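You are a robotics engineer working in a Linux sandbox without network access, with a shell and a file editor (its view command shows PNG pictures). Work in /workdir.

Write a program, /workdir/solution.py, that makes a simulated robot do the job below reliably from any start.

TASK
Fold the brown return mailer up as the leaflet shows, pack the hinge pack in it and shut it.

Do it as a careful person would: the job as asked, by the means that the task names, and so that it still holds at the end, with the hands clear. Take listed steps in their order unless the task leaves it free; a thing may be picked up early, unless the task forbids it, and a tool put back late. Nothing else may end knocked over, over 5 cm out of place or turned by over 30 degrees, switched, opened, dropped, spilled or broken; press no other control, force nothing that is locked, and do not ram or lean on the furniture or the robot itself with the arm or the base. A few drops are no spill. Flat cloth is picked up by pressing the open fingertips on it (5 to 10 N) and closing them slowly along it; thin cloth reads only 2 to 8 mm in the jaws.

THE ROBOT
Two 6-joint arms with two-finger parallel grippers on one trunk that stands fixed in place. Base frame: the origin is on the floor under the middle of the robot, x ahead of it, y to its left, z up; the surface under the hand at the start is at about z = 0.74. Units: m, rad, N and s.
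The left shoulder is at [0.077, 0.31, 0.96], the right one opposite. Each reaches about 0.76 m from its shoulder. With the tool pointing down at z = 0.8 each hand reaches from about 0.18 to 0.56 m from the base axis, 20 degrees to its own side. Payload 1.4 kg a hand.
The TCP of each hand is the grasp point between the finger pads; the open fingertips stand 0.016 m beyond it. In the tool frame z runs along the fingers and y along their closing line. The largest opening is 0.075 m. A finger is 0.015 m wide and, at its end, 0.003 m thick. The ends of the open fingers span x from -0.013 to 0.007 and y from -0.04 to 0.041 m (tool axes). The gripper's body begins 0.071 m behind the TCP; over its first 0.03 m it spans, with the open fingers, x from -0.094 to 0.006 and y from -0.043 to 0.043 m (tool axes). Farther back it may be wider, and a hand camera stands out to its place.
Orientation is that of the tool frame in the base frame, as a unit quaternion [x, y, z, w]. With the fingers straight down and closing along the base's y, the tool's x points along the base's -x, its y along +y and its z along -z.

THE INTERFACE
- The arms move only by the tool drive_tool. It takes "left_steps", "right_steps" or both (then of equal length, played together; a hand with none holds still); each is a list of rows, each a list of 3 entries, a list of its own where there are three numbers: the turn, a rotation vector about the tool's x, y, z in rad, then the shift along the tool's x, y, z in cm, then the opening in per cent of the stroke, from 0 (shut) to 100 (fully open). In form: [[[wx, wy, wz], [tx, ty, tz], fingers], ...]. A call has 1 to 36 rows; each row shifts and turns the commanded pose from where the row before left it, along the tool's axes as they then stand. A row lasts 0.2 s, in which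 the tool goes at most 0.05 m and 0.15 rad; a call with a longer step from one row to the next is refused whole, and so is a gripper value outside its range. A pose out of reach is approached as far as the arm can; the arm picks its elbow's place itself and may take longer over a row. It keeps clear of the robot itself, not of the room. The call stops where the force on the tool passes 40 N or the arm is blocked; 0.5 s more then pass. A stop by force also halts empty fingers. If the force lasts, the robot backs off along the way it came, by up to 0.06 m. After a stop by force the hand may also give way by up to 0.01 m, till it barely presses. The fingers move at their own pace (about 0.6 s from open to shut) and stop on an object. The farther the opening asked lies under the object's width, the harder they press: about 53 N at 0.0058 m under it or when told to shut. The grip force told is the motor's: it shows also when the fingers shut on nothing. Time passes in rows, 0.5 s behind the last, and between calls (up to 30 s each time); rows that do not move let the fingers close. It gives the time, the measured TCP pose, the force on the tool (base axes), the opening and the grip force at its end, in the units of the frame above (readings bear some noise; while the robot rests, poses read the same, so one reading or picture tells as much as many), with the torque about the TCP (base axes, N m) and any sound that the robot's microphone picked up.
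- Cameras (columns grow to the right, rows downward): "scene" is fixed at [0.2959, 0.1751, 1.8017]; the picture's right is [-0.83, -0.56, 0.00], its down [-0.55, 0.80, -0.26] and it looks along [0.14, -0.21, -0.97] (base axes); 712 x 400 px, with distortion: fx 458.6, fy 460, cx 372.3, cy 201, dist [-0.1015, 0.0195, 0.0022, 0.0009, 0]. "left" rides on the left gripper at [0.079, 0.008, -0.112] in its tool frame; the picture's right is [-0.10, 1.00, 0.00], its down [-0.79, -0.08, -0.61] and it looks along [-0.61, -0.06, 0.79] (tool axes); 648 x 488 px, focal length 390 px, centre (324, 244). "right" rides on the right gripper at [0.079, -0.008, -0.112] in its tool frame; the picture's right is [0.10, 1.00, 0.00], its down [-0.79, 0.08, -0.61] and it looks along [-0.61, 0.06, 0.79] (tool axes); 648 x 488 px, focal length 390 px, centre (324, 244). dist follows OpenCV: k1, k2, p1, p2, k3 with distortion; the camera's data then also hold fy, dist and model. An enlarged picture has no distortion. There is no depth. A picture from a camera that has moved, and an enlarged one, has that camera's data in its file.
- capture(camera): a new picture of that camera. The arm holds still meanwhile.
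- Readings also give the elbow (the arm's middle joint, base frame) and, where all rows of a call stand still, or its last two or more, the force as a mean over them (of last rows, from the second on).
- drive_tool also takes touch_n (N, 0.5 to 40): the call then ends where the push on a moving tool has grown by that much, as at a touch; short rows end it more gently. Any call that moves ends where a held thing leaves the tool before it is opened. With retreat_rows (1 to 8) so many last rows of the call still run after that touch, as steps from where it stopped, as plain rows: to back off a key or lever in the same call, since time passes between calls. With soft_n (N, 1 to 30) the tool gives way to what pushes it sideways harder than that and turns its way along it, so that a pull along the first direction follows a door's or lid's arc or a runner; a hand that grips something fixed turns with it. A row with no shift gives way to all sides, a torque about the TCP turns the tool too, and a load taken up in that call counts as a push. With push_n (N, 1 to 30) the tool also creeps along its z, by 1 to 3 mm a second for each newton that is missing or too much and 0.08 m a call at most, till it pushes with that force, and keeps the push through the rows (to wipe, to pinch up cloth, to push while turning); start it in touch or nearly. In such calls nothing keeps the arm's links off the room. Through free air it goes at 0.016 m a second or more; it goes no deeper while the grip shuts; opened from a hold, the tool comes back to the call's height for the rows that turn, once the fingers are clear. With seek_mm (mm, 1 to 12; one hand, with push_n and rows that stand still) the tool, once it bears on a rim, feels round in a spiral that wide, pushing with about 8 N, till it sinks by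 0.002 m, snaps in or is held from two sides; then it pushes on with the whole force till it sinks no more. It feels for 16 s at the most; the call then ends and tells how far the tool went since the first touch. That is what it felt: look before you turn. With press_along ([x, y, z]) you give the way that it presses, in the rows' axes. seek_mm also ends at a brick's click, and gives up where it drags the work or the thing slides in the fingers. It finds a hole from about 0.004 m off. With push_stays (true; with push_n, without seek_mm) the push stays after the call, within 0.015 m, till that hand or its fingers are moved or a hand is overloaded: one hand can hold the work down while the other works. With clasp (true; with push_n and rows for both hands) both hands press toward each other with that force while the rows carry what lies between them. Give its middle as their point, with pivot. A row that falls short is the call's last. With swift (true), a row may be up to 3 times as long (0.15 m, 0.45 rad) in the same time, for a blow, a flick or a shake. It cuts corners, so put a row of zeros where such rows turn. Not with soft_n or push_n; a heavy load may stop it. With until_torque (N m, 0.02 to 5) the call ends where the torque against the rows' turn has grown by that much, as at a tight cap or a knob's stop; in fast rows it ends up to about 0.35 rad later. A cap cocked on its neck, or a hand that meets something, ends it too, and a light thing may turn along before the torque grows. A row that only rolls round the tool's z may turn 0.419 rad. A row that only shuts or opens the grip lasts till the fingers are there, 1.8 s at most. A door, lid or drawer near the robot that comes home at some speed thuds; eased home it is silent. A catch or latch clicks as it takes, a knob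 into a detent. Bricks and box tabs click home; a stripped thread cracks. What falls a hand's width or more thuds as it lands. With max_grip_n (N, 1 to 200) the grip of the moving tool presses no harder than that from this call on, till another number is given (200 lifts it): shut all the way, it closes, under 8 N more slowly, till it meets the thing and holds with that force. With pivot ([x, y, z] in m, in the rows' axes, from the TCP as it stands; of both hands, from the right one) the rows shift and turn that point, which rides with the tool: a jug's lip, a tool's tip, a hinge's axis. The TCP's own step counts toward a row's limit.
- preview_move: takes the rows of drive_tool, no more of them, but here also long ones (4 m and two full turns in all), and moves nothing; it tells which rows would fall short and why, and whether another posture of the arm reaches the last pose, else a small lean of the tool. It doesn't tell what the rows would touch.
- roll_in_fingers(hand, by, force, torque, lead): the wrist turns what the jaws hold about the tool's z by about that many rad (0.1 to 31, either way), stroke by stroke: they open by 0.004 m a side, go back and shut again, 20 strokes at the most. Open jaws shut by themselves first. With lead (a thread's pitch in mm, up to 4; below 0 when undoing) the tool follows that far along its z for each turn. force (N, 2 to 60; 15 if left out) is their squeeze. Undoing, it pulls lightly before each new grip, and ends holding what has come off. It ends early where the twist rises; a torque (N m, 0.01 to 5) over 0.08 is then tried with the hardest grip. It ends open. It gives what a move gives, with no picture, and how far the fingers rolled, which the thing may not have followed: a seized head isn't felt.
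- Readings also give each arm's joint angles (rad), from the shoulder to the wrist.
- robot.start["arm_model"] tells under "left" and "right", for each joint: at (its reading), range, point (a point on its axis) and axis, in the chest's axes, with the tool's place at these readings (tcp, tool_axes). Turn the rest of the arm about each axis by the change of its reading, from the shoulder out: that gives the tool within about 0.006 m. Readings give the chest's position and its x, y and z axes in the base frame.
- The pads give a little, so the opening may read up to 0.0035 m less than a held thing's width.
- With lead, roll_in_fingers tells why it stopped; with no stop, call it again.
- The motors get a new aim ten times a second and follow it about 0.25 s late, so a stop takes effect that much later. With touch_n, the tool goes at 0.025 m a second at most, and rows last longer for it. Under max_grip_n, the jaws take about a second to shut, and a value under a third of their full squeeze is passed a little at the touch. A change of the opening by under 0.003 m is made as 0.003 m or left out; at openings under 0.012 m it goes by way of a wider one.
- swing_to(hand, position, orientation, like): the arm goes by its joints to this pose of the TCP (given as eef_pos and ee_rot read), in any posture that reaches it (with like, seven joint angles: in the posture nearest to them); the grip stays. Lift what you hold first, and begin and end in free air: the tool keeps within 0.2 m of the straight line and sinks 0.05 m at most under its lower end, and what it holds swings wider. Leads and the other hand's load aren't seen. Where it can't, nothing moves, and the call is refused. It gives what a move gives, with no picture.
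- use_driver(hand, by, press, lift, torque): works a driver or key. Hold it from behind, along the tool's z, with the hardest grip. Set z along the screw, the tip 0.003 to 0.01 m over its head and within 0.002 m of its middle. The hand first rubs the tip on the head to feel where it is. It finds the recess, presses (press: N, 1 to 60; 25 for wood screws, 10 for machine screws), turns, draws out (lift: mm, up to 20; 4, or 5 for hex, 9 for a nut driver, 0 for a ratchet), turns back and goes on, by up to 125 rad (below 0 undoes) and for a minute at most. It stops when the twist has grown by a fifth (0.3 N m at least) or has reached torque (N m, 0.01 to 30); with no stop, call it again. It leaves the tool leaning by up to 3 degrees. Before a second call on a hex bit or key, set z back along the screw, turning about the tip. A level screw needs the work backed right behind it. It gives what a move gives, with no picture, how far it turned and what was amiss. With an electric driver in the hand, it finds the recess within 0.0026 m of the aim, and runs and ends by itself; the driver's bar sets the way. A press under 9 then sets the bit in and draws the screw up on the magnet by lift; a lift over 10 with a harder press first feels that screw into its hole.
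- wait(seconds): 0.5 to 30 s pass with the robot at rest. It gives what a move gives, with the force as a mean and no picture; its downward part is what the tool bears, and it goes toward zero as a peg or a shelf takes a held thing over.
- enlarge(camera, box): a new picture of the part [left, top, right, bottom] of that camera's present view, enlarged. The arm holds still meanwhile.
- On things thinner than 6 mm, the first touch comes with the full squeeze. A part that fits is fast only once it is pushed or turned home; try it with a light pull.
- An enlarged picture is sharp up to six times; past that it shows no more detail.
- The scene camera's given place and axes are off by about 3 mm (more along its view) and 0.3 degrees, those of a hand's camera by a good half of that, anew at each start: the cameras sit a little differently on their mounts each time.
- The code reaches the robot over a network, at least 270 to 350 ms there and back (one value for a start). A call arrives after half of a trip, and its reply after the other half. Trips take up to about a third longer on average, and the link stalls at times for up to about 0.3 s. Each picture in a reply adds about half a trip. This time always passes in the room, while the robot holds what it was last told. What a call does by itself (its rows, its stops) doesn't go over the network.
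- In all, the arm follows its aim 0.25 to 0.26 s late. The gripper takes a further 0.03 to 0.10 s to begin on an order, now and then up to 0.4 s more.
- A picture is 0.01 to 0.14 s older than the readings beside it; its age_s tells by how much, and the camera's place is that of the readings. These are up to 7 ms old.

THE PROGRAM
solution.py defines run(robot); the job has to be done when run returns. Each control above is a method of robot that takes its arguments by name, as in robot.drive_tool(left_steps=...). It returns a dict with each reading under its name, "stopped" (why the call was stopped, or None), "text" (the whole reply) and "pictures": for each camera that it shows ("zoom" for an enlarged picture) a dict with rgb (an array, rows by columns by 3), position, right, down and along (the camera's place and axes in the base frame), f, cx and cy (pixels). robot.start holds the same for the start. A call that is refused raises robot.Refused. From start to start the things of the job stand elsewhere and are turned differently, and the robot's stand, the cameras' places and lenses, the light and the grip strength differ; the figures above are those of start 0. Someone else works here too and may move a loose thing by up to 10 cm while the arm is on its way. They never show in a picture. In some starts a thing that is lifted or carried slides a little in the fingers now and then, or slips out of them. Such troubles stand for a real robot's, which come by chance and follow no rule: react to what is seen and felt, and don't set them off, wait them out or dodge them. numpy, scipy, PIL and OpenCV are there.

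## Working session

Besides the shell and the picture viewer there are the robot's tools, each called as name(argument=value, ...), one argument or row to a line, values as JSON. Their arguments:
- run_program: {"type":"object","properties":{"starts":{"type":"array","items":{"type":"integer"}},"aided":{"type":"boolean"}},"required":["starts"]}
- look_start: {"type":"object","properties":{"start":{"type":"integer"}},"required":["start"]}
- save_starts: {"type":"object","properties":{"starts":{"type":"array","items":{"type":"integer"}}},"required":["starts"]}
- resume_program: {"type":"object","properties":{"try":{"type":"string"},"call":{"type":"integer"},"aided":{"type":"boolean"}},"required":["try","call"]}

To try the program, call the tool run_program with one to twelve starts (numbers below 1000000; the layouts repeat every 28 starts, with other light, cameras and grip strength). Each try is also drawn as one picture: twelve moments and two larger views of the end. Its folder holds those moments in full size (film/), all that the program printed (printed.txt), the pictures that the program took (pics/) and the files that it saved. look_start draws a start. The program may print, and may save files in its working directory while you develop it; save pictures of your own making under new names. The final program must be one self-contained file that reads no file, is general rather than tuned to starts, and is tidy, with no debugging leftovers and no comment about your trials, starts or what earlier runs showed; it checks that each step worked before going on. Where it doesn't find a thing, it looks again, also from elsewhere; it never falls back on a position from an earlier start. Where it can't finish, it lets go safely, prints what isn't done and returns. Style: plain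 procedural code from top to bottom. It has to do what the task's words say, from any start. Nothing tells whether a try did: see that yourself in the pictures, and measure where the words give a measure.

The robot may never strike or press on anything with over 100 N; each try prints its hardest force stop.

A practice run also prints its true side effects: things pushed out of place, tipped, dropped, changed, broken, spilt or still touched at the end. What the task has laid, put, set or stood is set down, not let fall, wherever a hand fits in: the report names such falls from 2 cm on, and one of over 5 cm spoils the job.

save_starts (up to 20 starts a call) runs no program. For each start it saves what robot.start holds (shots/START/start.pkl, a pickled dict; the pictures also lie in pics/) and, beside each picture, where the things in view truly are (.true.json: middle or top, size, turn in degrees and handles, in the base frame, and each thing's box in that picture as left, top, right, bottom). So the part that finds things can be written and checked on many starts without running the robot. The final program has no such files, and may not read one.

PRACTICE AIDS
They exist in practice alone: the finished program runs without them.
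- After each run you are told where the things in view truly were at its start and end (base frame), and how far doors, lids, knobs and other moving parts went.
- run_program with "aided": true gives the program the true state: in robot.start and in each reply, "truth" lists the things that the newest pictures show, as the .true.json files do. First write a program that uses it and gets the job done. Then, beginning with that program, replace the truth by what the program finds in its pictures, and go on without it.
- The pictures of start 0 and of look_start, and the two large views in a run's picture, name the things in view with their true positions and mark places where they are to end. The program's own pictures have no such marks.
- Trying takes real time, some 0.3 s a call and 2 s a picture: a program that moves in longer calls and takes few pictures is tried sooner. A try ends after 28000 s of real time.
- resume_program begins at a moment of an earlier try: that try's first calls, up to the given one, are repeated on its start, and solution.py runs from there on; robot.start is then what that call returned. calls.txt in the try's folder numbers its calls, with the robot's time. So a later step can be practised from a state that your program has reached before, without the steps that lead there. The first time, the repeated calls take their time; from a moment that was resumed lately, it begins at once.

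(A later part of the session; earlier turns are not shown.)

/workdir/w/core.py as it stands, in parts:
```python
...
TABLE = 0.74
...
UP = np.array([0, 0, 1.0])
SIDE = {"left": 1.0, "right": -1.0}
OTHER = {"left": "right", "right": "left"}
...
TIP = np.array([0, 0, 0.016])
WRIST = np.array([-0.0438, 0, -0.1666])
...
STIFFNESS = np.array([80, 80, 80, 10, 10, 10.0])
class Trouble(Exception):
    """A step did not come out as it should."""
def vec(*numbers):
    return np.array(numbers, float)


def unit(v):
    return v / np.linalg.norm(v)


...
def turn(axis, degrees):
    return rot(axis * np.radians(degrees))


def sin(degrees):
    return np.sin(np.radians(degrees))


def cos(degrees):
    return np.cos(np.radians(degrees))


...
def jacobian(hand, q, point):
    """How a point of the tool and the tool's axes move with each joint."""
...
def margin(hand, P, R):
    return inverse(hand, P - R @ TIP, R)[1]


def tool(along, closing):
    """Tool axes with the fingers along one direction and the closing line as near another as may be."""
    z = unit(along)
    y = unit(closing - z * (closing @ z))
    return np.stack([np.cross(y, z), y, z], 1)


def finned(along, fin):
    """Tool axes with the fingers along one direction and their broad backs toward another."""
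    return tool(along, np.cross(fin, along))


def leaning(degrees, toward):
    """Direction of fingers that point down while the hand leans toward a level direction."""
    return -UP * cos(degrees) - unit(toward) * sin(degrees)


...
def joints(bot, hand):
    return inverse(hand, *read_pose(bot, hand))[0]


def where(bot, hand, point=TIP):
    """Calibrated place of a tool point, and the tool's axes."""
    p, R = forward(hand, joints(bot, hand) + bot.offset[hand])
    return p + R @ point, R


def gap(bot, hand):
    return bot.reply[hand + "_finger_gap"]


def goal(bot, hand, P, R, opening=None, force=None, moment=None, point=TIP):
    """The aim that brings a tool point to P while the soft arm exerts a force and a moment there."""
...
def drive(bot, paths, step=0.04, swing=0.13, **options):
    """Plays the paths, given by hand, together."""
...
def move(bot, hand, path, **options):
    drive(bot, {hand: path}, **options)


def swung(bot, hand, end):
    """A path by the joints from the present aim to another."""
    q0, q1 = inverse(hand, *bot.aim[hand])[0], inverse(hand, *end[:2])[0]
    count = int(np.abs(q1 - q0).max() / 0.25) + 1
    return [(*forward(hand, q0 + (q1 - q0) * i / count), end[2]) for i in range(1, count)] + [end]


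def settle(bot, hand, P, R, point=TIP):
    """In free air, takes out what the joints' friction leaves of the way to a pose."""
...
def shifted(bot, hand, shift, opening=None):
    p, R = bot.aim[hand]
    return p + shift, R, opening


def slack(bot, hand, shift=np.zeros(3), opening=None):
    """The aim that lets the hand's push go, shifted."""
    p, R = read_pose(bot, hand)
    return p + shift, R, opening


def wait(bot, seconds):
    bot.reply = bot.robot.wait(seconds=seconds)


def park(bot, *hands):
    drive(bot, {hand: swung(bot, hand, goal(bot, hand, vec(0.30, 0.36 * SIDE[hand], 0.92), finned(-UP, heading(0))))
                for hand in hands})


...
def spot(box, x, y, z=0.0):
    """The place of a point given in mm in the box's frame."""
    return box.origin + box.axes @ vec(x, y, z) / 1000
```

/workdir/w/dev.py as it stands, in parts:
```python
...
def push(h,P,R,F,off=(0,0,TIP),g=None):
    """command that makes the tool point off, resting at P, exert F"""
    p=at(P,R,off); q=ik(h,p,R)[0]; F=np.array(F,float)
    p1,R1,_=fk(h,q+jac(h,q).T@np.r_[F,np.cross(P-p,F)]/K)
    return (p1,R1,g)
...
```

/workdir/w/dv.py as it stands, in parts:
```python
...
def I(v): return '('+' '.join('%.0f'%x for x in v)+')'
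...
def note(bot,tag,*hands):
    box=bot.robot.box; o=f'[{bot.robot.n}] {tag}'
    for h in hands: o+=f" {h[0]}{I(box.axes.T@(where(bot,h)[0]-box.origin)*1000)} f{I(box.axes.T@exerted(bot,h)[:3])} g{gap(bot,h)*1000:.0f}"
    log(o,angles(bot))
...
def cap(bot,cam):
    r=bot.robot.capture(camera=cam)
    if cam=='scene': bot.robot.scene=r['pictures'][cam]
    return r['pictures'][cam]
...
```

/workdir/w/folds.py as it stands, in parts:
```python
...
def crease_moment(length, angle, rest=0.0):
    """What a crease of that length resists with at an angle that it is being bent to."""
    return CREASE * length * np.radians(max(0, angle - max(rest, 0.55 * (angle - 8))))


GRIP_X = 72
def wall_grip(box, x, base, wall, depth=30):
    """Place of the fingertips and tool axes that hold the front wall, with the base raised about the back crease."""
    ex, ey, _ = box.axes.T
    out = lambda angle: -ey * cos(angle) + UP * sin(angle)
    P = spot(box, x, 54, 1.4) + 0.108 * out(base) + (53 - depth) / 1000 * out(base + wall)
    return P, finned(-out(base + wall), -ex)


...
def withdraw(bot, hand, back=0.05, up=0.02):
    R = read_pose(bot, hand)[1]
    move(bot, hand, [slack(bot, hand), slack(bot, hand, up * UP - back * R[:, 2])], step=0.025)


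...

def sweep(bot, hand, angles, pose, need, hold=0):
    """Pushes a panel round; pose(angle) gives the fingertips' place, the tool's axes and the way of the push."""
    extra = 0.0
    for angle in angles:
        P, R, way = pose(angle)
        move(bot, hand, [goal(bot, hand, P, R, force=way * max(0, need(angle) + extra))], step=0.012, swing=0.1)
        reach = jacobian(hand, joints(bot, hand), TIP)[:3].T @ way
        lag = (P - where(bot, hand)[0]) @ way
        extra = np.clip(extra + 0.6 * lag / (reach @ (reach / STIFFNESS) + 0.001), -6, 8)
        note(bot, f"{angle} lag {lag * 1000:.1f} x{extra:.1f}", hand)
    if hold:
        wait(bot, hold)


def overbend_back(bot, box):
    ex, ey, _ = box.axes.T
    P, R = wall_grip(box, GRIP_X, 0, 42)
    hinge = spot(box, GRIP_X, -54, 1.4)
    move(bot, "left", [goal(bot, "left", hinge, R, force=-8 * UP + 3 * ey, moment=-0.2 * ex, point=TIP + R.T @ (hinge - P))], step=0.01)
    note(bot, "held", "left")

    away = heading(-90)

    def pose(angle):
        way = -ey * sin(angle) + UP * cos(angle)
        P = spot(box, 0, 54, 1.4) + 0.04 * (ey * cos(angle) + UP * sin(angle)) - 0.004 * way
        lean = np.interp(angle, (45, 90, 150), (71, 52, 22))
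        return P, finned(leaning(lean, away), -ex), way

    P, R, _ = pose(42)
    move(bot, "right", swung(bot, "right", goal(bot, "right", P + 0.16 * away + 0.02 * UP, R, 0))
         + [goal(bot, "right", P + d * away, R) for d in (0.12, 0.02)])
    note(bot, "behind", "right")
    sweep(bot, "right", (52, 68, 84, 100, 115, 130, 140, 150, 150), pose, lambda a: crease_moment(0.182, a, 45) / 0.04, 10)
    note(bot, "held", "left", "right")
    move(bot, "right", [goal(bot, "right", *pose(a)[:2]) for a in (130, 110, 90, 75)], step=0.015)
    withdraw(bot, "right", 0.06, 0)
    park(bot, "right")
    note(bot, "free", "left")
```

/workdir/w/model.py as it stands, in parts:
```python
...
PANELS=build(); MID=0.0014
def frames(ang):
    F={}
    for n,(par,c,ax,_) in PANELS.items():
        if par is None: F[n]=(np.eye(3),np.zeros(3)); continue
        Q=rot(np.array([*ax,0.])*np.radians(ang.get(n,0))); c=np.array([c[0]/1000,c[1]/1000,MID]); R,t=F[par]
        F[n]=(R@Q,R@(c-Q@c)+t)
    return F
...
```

```bash
cd /workdir/w; python3 - <<'E'
s=open('folds.py').read()
a=s.index('def sweep'); b=s.index('def overbend_back')
s=s[:a]+'''def sweep(bot, hand, poses, forces):
    """Pushes the fingertips through (place, axes, opening) poses, making up for what the soft arm gives way."""
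    extra = np.zeros(3)
    for (P, R, opening), force in zip(poses, forces):
        move(bot, hand, [goal(bot, hand, P, R, opening, force + extra)], step=0.012, swing=0.1)
        J = jacobian(hand, joints(bot, hand), TIP)[:3]
        miss = P - where(bot, hand)[0]
        extra = extra + 0.9 * np.linalg.solve(J / STIFFNESS @ J.T + 0.001 * np.eye(3), miss)
        extra *= min(1, 12 / np.linalg.norm(extra))
        note(bot, f"miss {I(bot.robot.box.axes.T @ miss * 1000)}", hand)


'''+s[b:]
s=s.replace('np.interp(angle, (45, 90, 150), (71, 52, 22))','np.interp(angle, (45, 90, 150), (66, 52, 22))').replace('+ 0.04 * (ey * cos','+ 0.038 * (ey * cos').replace('P, R, _ = pose(42)','P, R, _ = pose(45)')
a=s.index('    sweep(bot, "right", (52'); b=s.index('    note(bot, "held", "left", "right")')
s=s[:a]+'''    angles = (52, 68, 84, 100, 115, 130, 142, 148, 148)
    sweep(bot, "right", [(*pose(a)[:2], None) for a in angles], [pose(a)[2] * crease_moment(0.182, a, 45) / 0.07 for a in angles])
    wait(bot, 10)
'''+s[b:]
s+='''

def bend_front(bot, box, hand, P, R, angle, rest, down):
    """The aim that holds the pinched front wall at an angle and the box on the table; P, R: the grip with the wall upright."""
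    ex, ey, _ = box.axes.T
    hinge = spot(box, 0, -54, 1.4)
    hinge = hinge + ex * ((P - hinge) @ ex)
    moment = -ex * crease_moment(0.182, angle, rest)
    return goal(bot, hand, hinge, turn(-ex, angle - 90) @ R, None, -UP * down, moment, TIP + R.T @ (hinge - P))


def crease_front(bot, box):
    P, R = wall_grip(box, GRIP_X, 0, 90, 22)
    move(bot, "left", [bend_front(bot, box, "left", P, R, a, 22, 8) for a in range(45, 116, 10)], step=0.01, swing=0.1)
    note(bot, "front", "left")
    wait(bot, 10)
    move(bot, "left", [bend_front(bot, box, "left", P, R, a, 90, 0) for a in (100, 85, 70, 64)], step=0.01, swing=0.1)
    note(bot, "eased", "left")


def let_go(bot, hand):
    move(bot, hand, [slack(bot, hand), slack(bot, hand, opening=0.03), slack(bot, hand), slack(bot, hand)])
    withdraw(bot, hand, 0.06, 0)
    park(bot, hand)


def outward(box, hand):
    """The way from the box's middle to its end that faces this hand."""
    return -SIDE[hand] * box.axes[:, 0]


def upright_grip(box, hand):
    out = outward(box, hand)
    return spot(box, 0, -54, 24) + 0.052 * out, finned(leaning(20, out), -out)


def take_front(bot, box, hand, angle):
    """Pinches the front wall, which stands at that angle, from above."""
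    P, R = upright_grip(box, hand)
    hinge, Q = spot(box, 0, -54, 1.4), turn(-box.axes[:, 0], angle - 90)
    P, R = hinge + Q @ (P - hinge), Q @ R
    over = P - 0.05 * R[:, 2]
    move(bot, hand, swung(bot, hand, goal(bot, hand, over + 0.05 * UP, R, 0.04)) + [goal(bot, hand, over, R), goal(bot, hand, P, R)], step=0.025)
    settle(bot, hand, P, R)
    move(bot, hand, [shifted(bot, hand, 0 * UP, 0)] * 3)
    note(bot, "taken", hand)
    if gap(bot, hand) < 0.0015:
        raise Trouble("the front wall isn't in the jaws")


def hold_down(bot, box, hand, rest):
    P, R = upright_grip(box, hand)
    move(bot, hand, [bend_front(bot, box, hand, P, R, a, rest, down) for a, down in ((rest, 5), (88, 12))], step=0.01, swing=0.1)
    note(bot, "held down", hand)


EAR_LEAN = {1: ((0, 45, 90, 155), (32, 33, 30, 20), (0, -15, -32, -43)), -1: ((0, 45, 90, 155), (20, 28, 28, 32), (-40, -35, -22, -6))}


def ear_pose(box, hand, end, angle, radius=38, height=20):
    """Fingertips' place and tool axes against the outer face of the back (1) or front (-1) ear, and the way of the push."""
    out, ey = outward(box, hand), box.axes[:, 1]
    along, way = out * cos(angle) - end * ey * sin(angle), -out * sin(angle) - end * ey * cos(angle)
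    P = spot(box, 0, 54 * end, height) + 0.09 * out + radius / 1000 * along - 0.006 * way
    at, outwards, backwards = EAR_LEAN[end]
    lean = np.interp(angle, at, outwards) * out + np.interp(angle, at, backwards) * ey
    return P, finned(leaning(np.linalg.norm(lean), lean), ey), way


def fold_ear(bot, box, hand, end):
    out = outward(box, hand)
    P, R, way = ear_pose(box, hand, end, -25)
    move(bot, hand, swung(bot, hand, goal(bot, hand, P + 0.05 * out + 0.06 * UP, R, 0))
         + [goal(bot, hand, P + 0.04 * out, R), goal(bot, hand, P, R)], step=0.025)
    settle(bot, hand, P, R)
    note(bot, "by the ear", hand)
    angles = (0, 25, 50, 75, 100, 120, 140, 155, 155)
    poses = [ear_pose(box, hand, end, a) for a in angles]
    sweep(bot, hand, [(P, R, None) for P, R, _ in poses], [p[2] * crease_moment(0.048, a) / 0.045 for p, a in zip(poses, angles)])
    wait(bot, 6)
    move(bot, hand, [goal(bot, hand, *ear_pose(box, hand, end, a)[:2]) for a in (135, 110, 85, 65)], step=0.015)
    move(bot, hand, [shifted(bot, hand, 0.03 * out + 0.06 * UP)])
    note(bot, "ear done", hand)


def side_pose(box, hand, outer, curl, dip=None):
    """Tool pose with one fingertip on the inner wall and the other, unless a dip is given, on the outer wall."""
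    out, ey = outward(box, hand), box.axes[:, 1]
    e = lambda angle: out * cos(angle) + UP * sin(angle)
    hinge = spot(box, 0, -8, 1.4) + 0.0933 * out
    first = hinge + 0.053 * e(outer) + 0.007 * e(outer + curl / 2) + 0.028 * e(outer + curl) - 0.002 * e(outer + curl + 90)
    second = hinge + 0.027 * e(outer) - 0.002 * e(outer + 90)
    if dip is not None:
        second = first - e(90 + dip) * np.interp(outer + curl, (30, 110), (0, 0.04)) - 1e-6 * e(90 + dip)
    closing = unit(first - second)
    along = np.cross(closing, np.cross(out, UP))
    along *= np.sign(along @ (-UP - out))
    R = tool(along + ey * np.interp(outer + curl, (0, 150), (0.2, 0.55)), closing)
    if R[:, 0] @ ey > 0:
        R = R @ turn(UP, 180)
    return (first + second) / 2, R, np.linalg.norm(first - second)


SIDE_PATH = ((12, 10, 28), (20, 24, 28), (28, 42, 28), (36, 62, 28), (44, 84, 28), (56, 104), (68, 110), (80, 112), (89, 115),
             (90, 135), (90, 152), (90, 168), (90, 180))


def fold_side(bot, box, hand):
    holder, out = OTHER[hand], outward(box, hand)
    held = bot.aim[holder]
    P, R = upright_grip(box, holder)
    lifted = bend_front(bot, box, holder, P, R, 64, 90, 0)
    P, R, _ = side_pose(box, hand, 0, 0, 28)
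    P = P + 0.014 * UP
    drive(bot, {holder: [bend_front(bot, box, holder, *upright_grip(box, holder), 70, 90, 3), (lifted[0] + 0.035 * UP, lifted[1], None)],
                hand: swung(bot, hand, goal(bot, hand, P + 0.05 * out + 0.05 * UP, R, 0)) + [goal(bot, hand, P + 0.05 * out, R)]})
    settle(bot, hand, P + 0.05 * out, R)
    note(bot, "lifted", holder, hand); cap(bot, hand)
    move(bot, hand, [goal(bot, hand, P, R), goal(bot, hand, *side_pose(box, hand, 12, 10, 28))], step=0.012)
    move(bot, holder, [lifted, (*held, None)], step=0.012)
    note(bot, "under", holder, hand)
    poses = [side_pose(box, hand, *p) for p in SIDE_PATH]
    sweep(bot, hand, poses, [np.zeros(3)] * len(poses))
    cap(bot, hand)
    move(bot, hand, [shifted(bot, hand, 0 * UP, 0)] * 4)
    note(bot, "squeezed", hand); cap(bot, holder)
    move(bot, hand, [slack(bot, hand, opening=0.03)] * 4)
    note(bot, "opened", hand)
'''
open('folds.py','w').write(s)
E
cat > clear.py <<'E'
from core import *
import model, cv2
def cloud(g):
    C={}
    for s,n in ((1,'f+'),(-1,'f-')):
        C[n]=np.array([(x,s*(g*500+y),16-h) for h in np.arange(0,88,4) for x in np.linspace(-min(94,5+0.87*h),5,int(3+h/6)) for y in (0,min(3+0.3*h,22))])/1000
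    C['body']=np.array([(x,y,z) for x in np.linspace(-94,6,11) for y in np.linspace(-43,43,9) for z in (-71,-86,-101)])/1000
    C['wrist']=np.array([(-44+36*cos(a),36*sin(a),z) for a in range(0,360,30) for z in range(-105,-205,-15)])/1000
    C['cam']=np.array([(79+x,y,-112+z) for x in (-60,-40,-18,0,18) for y in (-15,15) for z in (-15,15)])/1000
    return C
def clearance(box,ang,P,R,g=0,skip=(),show=3):
    F=model.frames(ang); out=[]
    for part,pts in cloud(g).items():
        W=P+(pts-TIP)@R.T; L=(W-box.origin)@box.axes
        out.append((L[:,2].min(),part,'table')); out.append((W[:,0].min()-0.168,part,'plate'))
        for n,(Q,t) in F.items():
            l=((L-t)@Q)*1000; poly=np.array(model.PANELS[n][3],np.float32)
            if n in skip and part[0]=='f': l=l[(pts[:,2]<0.007)]
            dz=np.abs(l[:,2]-1.4)-1.4; near=dz<25
            if not near.any(): continue
            d=[np.hypot(max(0,-cv2.pointPolygonTest(poly,(float(x),float(y)),True)),max(z,0)) for (x,y),z in zip(l[near,:2],dz[near])]
            out.append((min(d)/1000,part,n))
    out.sort(); return ' '.join(f'{p}-{n}:{d*1000:.0f}' for d,p,n in out[:show])
E
cat > t.py <<'E'
from folds import *; from clear import *
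box=SimpleNamespace(origin=vec(0.385,0,TABLE),axes=turn(UP,-90)); h='right'
Ph,Rh=upright_grip(box,'left'); Wh=Ph-Rh@TIP+Rh@WRIST; print('holder',round(margin('left',Ph,Rh),2))
def rep(tag,ang,P,R,g,skip): print(tag,'m%.2f w%.0f g%.0f dip%.0f'%(margin(h,P,R),1000*np.linalg.norm(P-R@TIP+R@WRIST-Wh),g*1000,np.degrees(np.arcsin(-R[2,2]))),clearance(box,ang,P,R,g,skip))
for end,n in ((1,'bearR'),(-1,'fearR')):
    for a in (-25,0,45,90,125,155):
        P,R,_=ear_pose(box,h,end,a); rep(f'{n} {a}',{'front':88,'back':87,'bearR':88,n:max(a,-10)},P,R,0,(n,))
for p in SIDE_PATH[::2]:
    P,R,g=side_pose(box,h,*p); rep(str(p),{'front':88,'back':87,'bearR':88,'fearR':88,'outerR':p[0],'topR':p[1]/2,'innerR':p[1]/2},P,R,g,('innerR','outerR'))
E
python3 t.py
```

```text
holder 1.02
bearR -25 m0.87 w341 g0 dip58 f--bearR:5 f+-bearR:6 body-wingR:9
bearR 0 m0.92 w339 g0 dip58 f+-bearR:0 f--bearR:0 body-wingR:11
bearR 45 m0.98 w312 g0 dip54 f+-bearR:0 f--bearR:2 body-wingR:13
bearR 90 m0.62 w271 g0 dip46 f+-bearR:3 f--bearR:9 body-wingR:10
bearR 125 m0.61 w233 g0 dip45 f+-bearR:5 f--bearR:10 f--base:13
bearR 155 m0.66 w204 g0 dip43 f+-bearR:4 f--bearR:7 f--base:13
fearR -25 m0.18 w285 g0 dip45 cam-plate:-24 f--fearR:6 f+-fearR:7
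fearR 0 m0.22 w286 g0 dip45 cam-plate:-8 f+-fearR:0 f--fearR:0
fearR 45 m0.36 w293 g0 dip45 f+-fearR:2 f--fearR:6 f--outerR:13
fearR 90 m0.67 w262 g0 dip54 f+-fearR:3 f--fearR:9 f+-bearR:12
fearR 125 m0.84 w247 g0 dip57 f+-fearR:1 f--fearR:5 body-wingR:5
fearR 155 m0.93 w237 g0 dip57 f+-fearR:0 f--fearR:2 body-wingR:5
(12, 10, 28) m0.46 w432 g0 dip27 f+-innerR:0 f--innerR:0 f--table:20
(28, 42, 28) m0.51 w407 g20 dip26 f+-innerR:2 f--topR:20 f--innerR:22
(44, 84, 28) m0.48 w368 g40 dip25 f--topR:5 f+-innerR:9 f--outerR:10
(68, 110) m0.46 w321 g41 dip30 f--outerR:5 f+-innerR:6 f--fearR:10
(89, 115) m0.60 w246 g39 dip49 f--fearR:2 f--outerR:5 f+-innerR:5
(90, 152) m0.80 w186 g24 dip60 f--outerR:2 f--fearR:2 f+-innerR:3
(90, 180) m1.04 w131 g11 dip60 f--fearR:0 f--outerR:0 f--topR:0
```

```bash
cd /workdir; ls; ls w; cat w/core.py
```

```text
log.txt
pics
runs
shots
solution.py
start0
w
L
__pycache__
cal24.pkl
cal52.pkl
calfit.py
clear.py
core.py
dev.py
dv.py
e0.png
e1.png
edge.py
fitc.py
fitk.py
folds.py
kin.py
lib.py
log.txt
m.png
model.py
mont.py
pushing.py
sheet0.png
sheet12.png
sheet24.png
steps.py
t.py
top.png
topv.py
z.png
import numpy as np
from types import SimpleNamespace
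from scipy.spatial.transform import Rotation

TABLE = 0.74
CARD = 0.0028
UP = np.array([0, 0, 1.0])
SIDE = {"left": 1.0, "right": -1.0}
OTHER = {"left": "right", "right": "left"}
STROKE = 0.075
TIP = np.array([0, 0, 0.016])
WRIST = np.array([-0.0438, 0, -0.1666])
UPPER, FORE, FORE_OFFSET, LINK = 0.264, 0.2522, 0.24, 0.0737
LOW = np.array([-2.583, -1.536, 0.035, -1.536, 0.035, -2.059])
HIGH = np.array([3.019, 2.059, 3.054, 1.536, 3.107, 2.059])
STIFFNESS = np.array([80, 80, 80, 10, 10, 10.0])


class Trouble(Exception):
    """A step did not come out as it should."""


def vec(*numbers):
    return np.array(numbers, float)


def unit(v):
    return v / np.linalg.norm(v)


def rot(v):
    return Rotation.from_rotvec(v).as_matrix()


def turn(axis, degrees):
    return rot(axis * np.radians(degrees))


def sin(degrees):
    return np.sin(np.radians(degrees))


def cos(degrees):
    return np.cos(np.radians(degrees))


def azimuth(v):
    return np.degrees(np.arctan2(v[1], v[0]))


def heading(degrees):
    return vec(cos(degrees), sin(degrees), 0)


def arm_plane(yaw, pitch):
    """Axes of a link that is pitched from the vertical in the arm's plane; z runs along it."""
    return rot(UP * yaw) @ rot(vec(0, pitch, 0))


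def forward(hand, q):
    s = SIDE[hand]
    yaw = -s * q[0]
    last = arm_plane(yaw, q[1] + q[2] + q[3])
    wrist = (vec(0.06 + 0.02 * np.cos(yaw), 0.3 * s + 0.02 * np.sin(yaw), 0.96) + UPPER * arm_plane(yaw, q[1])[:, 2]
             + FORE * arm_plane(yaw, q[1] + q[2] - FORE_OFFSET)[:, 2] + LINK * last[:, 2])
    R = last @ rot(vec(-s * (q[4] - np.pi / 2), 0, 0)) @ rot(vec(0, 0, -s * q[5]))
    return wrist - R @ WRIST, R


def inverse(hand, p, R):
    """Joint angles for a TCP pose, and how far they stay from their limits (negative: out of reach)."""
    s = SIDE[hand]
    v = p + R @ WRIST - vec(0.06, 0.3 * s, 0.96)
    yaw = np.arctan2(v[1], v[0])
    z = rot(-UP * yaw) @ R[:, 2]
    pitch = np.arctan2(z[0], z[2]) % (2 * np.pi)
    swing = np.arcsin(np.clip(-z[1], -1, 1))
    M = (arm_plane(yaw, pitch) @ rot(vec(swing, 0, 0))).T @ R
    out, high = np.hypot(v[0], v[1]) - 0.02 - LINK * np.sin(pitch), v[2] - LINK * np.cos(pitch)
    span = np.hypot(out, high)
    bend = np.arccos(np.clip((span ** 2 - UPPER ** 2 - FORE ** 2) / (2 * UPPER * FORE), -1, 1))
    shoulder = np.arctan2(out, high) - np.arctan2(FORE * np.sin(bend), UPPER + FORE * np.cos(bend))
    elbow = bend + FORE_OFFSET
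    q = vec(-s * yaw, shoulder, elbow, pitch - shoulder - elbow, np.pi / 2 - s * swing, -s * np.arctan2(M[1, 0], M[0, 0]))
    return q, min((q - LOW).min(), (HIGH - q).min(), (UPPER + FORE - span) * 10)


def jacobian(hand, q, point):
    """How a point of the tool and the tool's axes move with each joint."""
    p, R = forward(hand, q)
    columns = []
    for step in np.eye(6) * 1e-5:
        p1, R1 = forward(hand, q + step)
        columns.append(np.r_[p1 - p + (R1 - R) @ point, Rotation.from_matrix(R1 @ R.T).as_rotvec()] / 1e-5)
    return np.array(columns).T


def margin(hand, P, R):
    return inverse(hand, P - R @ TIP, R)[1]


def tool(along, closing):
    """Tool axes with the fingers along one direction and the closing line as near another as may be."""
    z = unit(along)
    y = unit(closing - z * (closing @ z))
    return np.stack([np.cross(y, z), y, z], 1)


def finned(along, fin):
    """Tool axes with the fingers along one direction and their broad backs toward another."""
    return tool(along, np.cross(fin, along))


def leaning(degrees, toward):
    """Direction of fingers that point down while the hand leans toward a level direction."""
    return -UP * cos(degrees) - unit(toward) * sin(degrees)


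def fingertip(R, side, gap):
    """The tool point at the inner edge of the fingertip that lies toward a direction."""
    return TIP + vec(0, np.sign(R[:, 1] @ side) * gap / 2, 0)


def read_pose(bot, hand):
    return np.array(bot.reply[hand + "_eef_pos"]), Rotation.from_quat(bot.reply[hand + "_ee_rot"]).as_matrix()


def joints(bot, hand):
    return inverse(hand, *read_pose(bot, hand))[0]


def where(bot, hand, point=TIP):
    """Calibrated place of a tool point, and the tool's axes."""
    p, R = forward(hand, joints(bot, hand) + bot.offset[hand])
    return p + R @ point, R


def gap(bot, hand):
    return bot.reply[hand + "_finger_gap"]


def goal(bot, hand, P, R, opening=None, force=None, moment=None, point=TIP):
    """The aim that brings a tool point to P while the soft arm exerts a force and a moment there."""
    q, room = inverse(hand, P - R @ point, R)
    if room < -0.02:
        raise Trouble(f"the {hand} hand can't reach {np.round(P, 3)} {np.round(q, 2)} {room:.2f}")
    wrench = np.r_[np.zeros(3) if force is None else force, np.zeros(3) if moment is None else moment]
    if wrench.any():
        q = q + jacobian(hand, q, point).T @ wrench / STIFFNESS
    return (*forward(hand, np.clip(q - bot.offset[hand], LOW + 0.02, HIGH - 0.02)), opening)


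def rows_for(bot, hand, path, step, swing):
    p0, R0 = bot.aim[hand]
    rows = []
    for p1, R1, opening in path:
        if opening is not None:
            bot.opening[hand] = float(np.clip(opening / STROKE * 100, 0, 100))
        spin = Rotation.from_matrix(R0.T @ R1).as_rotvec()
        count = int(max(1, np.ceil(np.linalg.norm(p1 - p0) / step), np.ceil(np.linalg.norm(spin) / swing)))
        for i in range(count):
            shift = (R0 @ rot(spin * i / count)).T @ (p1 - p0) / count
            rows.append([(spin / count).tolist(), (shift * 100).tolist(), bot.opening[hand]])
        p0, R0 = p1, R1
    bot.aim[hand] = p0, R0
    return rows


def drive(bot, paths, step=0.04, swing=0.13, **options):
    """Plays the paths, given by hand, together."""
    rows = {hand: rows_for(bot, hand, path, step, swing) for hand, path in paths.items()}
    count = max(len(r) for r in rows.values())
    for hand in rows:
        rows[hand] += [[[0, 0, 0], [0, 0, 0], bot.opening[hand]]] * (count - len(rows[hand]))
    for i in range(0, count, 36):
        bot.reply = bot.robot.drive_tool(**{hand + "_steps": r[i:i + 36] for hand, r in rows.items()}, **options)
        if bot.reply["stopped"] or "out of reach" in bot.reply["text"]:
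            for hand in rows:
                bot.aim[hand] = read_pose(bot, hand)
            raise Trouble("a move was cut short")


def move(bot, hand, path, **options):
    drive(bot, {hand: path}, **options)


def swung(bot, hand, end):
    """A path by the joints from the present aim to another."""
    q0, q1 = inverse(hand, *bot.aim[hand])[0], inverse(hand, *end[:2])[0]
    count = int(np.abs(q1 - q0).max() / 0.25) + 1
    return [(*forward(hand, q0 + (q1 - q0) * i / count), end[2]) for i in range(1, count)] + [end]


def settle(bot, hand, P, R, point=TIP):
    """In free air, takes out what the joints' friction leaves of the way to a pose."""
    for _ in range(2):
        miss = P - where(bot, hand, point)[0]
        if np.linalg.norm(miss) < 0.0015:
            break
        want = inverse(hand, P - R @ point, R)[0] - bot.offset[hand]
        q = inverse(hand, *bot.aim[hand])[0] + want - joints(bot, hand)
        move(bot, hand, [(*forward(hand, q), None)])


def shifted(bot, hand, shift, opening=None):
    p, R = bot.aim[hand]
    return p + shift, R, opening


def slack(bot, hand, shift=np.zeros(3), opening=None):
    """The aim that lets the hand's push go, shifted."""
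    p, R = read_pose(bot, hand)
    return p + shift, R, opening


def wait(bot, seconds):
    bot.reply = bot.robot.wait(seconds=seconds)


def park(bot, *hands):
    drive(bot, {hand: swung(bot, hand, goal(bot, hand, vec(0.30, 0.36 * SIDE[hand], 0.92), finned(-UP, heading(0))))
                for hand in hands})


def begin(robot):
    bot = SimpleNamespace(robot=robot, reply=robot.start, offset={hand: np.zeros(6) for hand in SIDE})
    bot.aim = {hand: read_pose(bot, hand) for hand in SIDE}
    bot.opening = {hand: 100.0 for hand in SIDE}
    return bot


def spot(box, x, y, z=0.0):
    """The place of a point given in mm in the box's frame."""
    return box.origin + box.axes @ vec(x, y, z) / 1000
```

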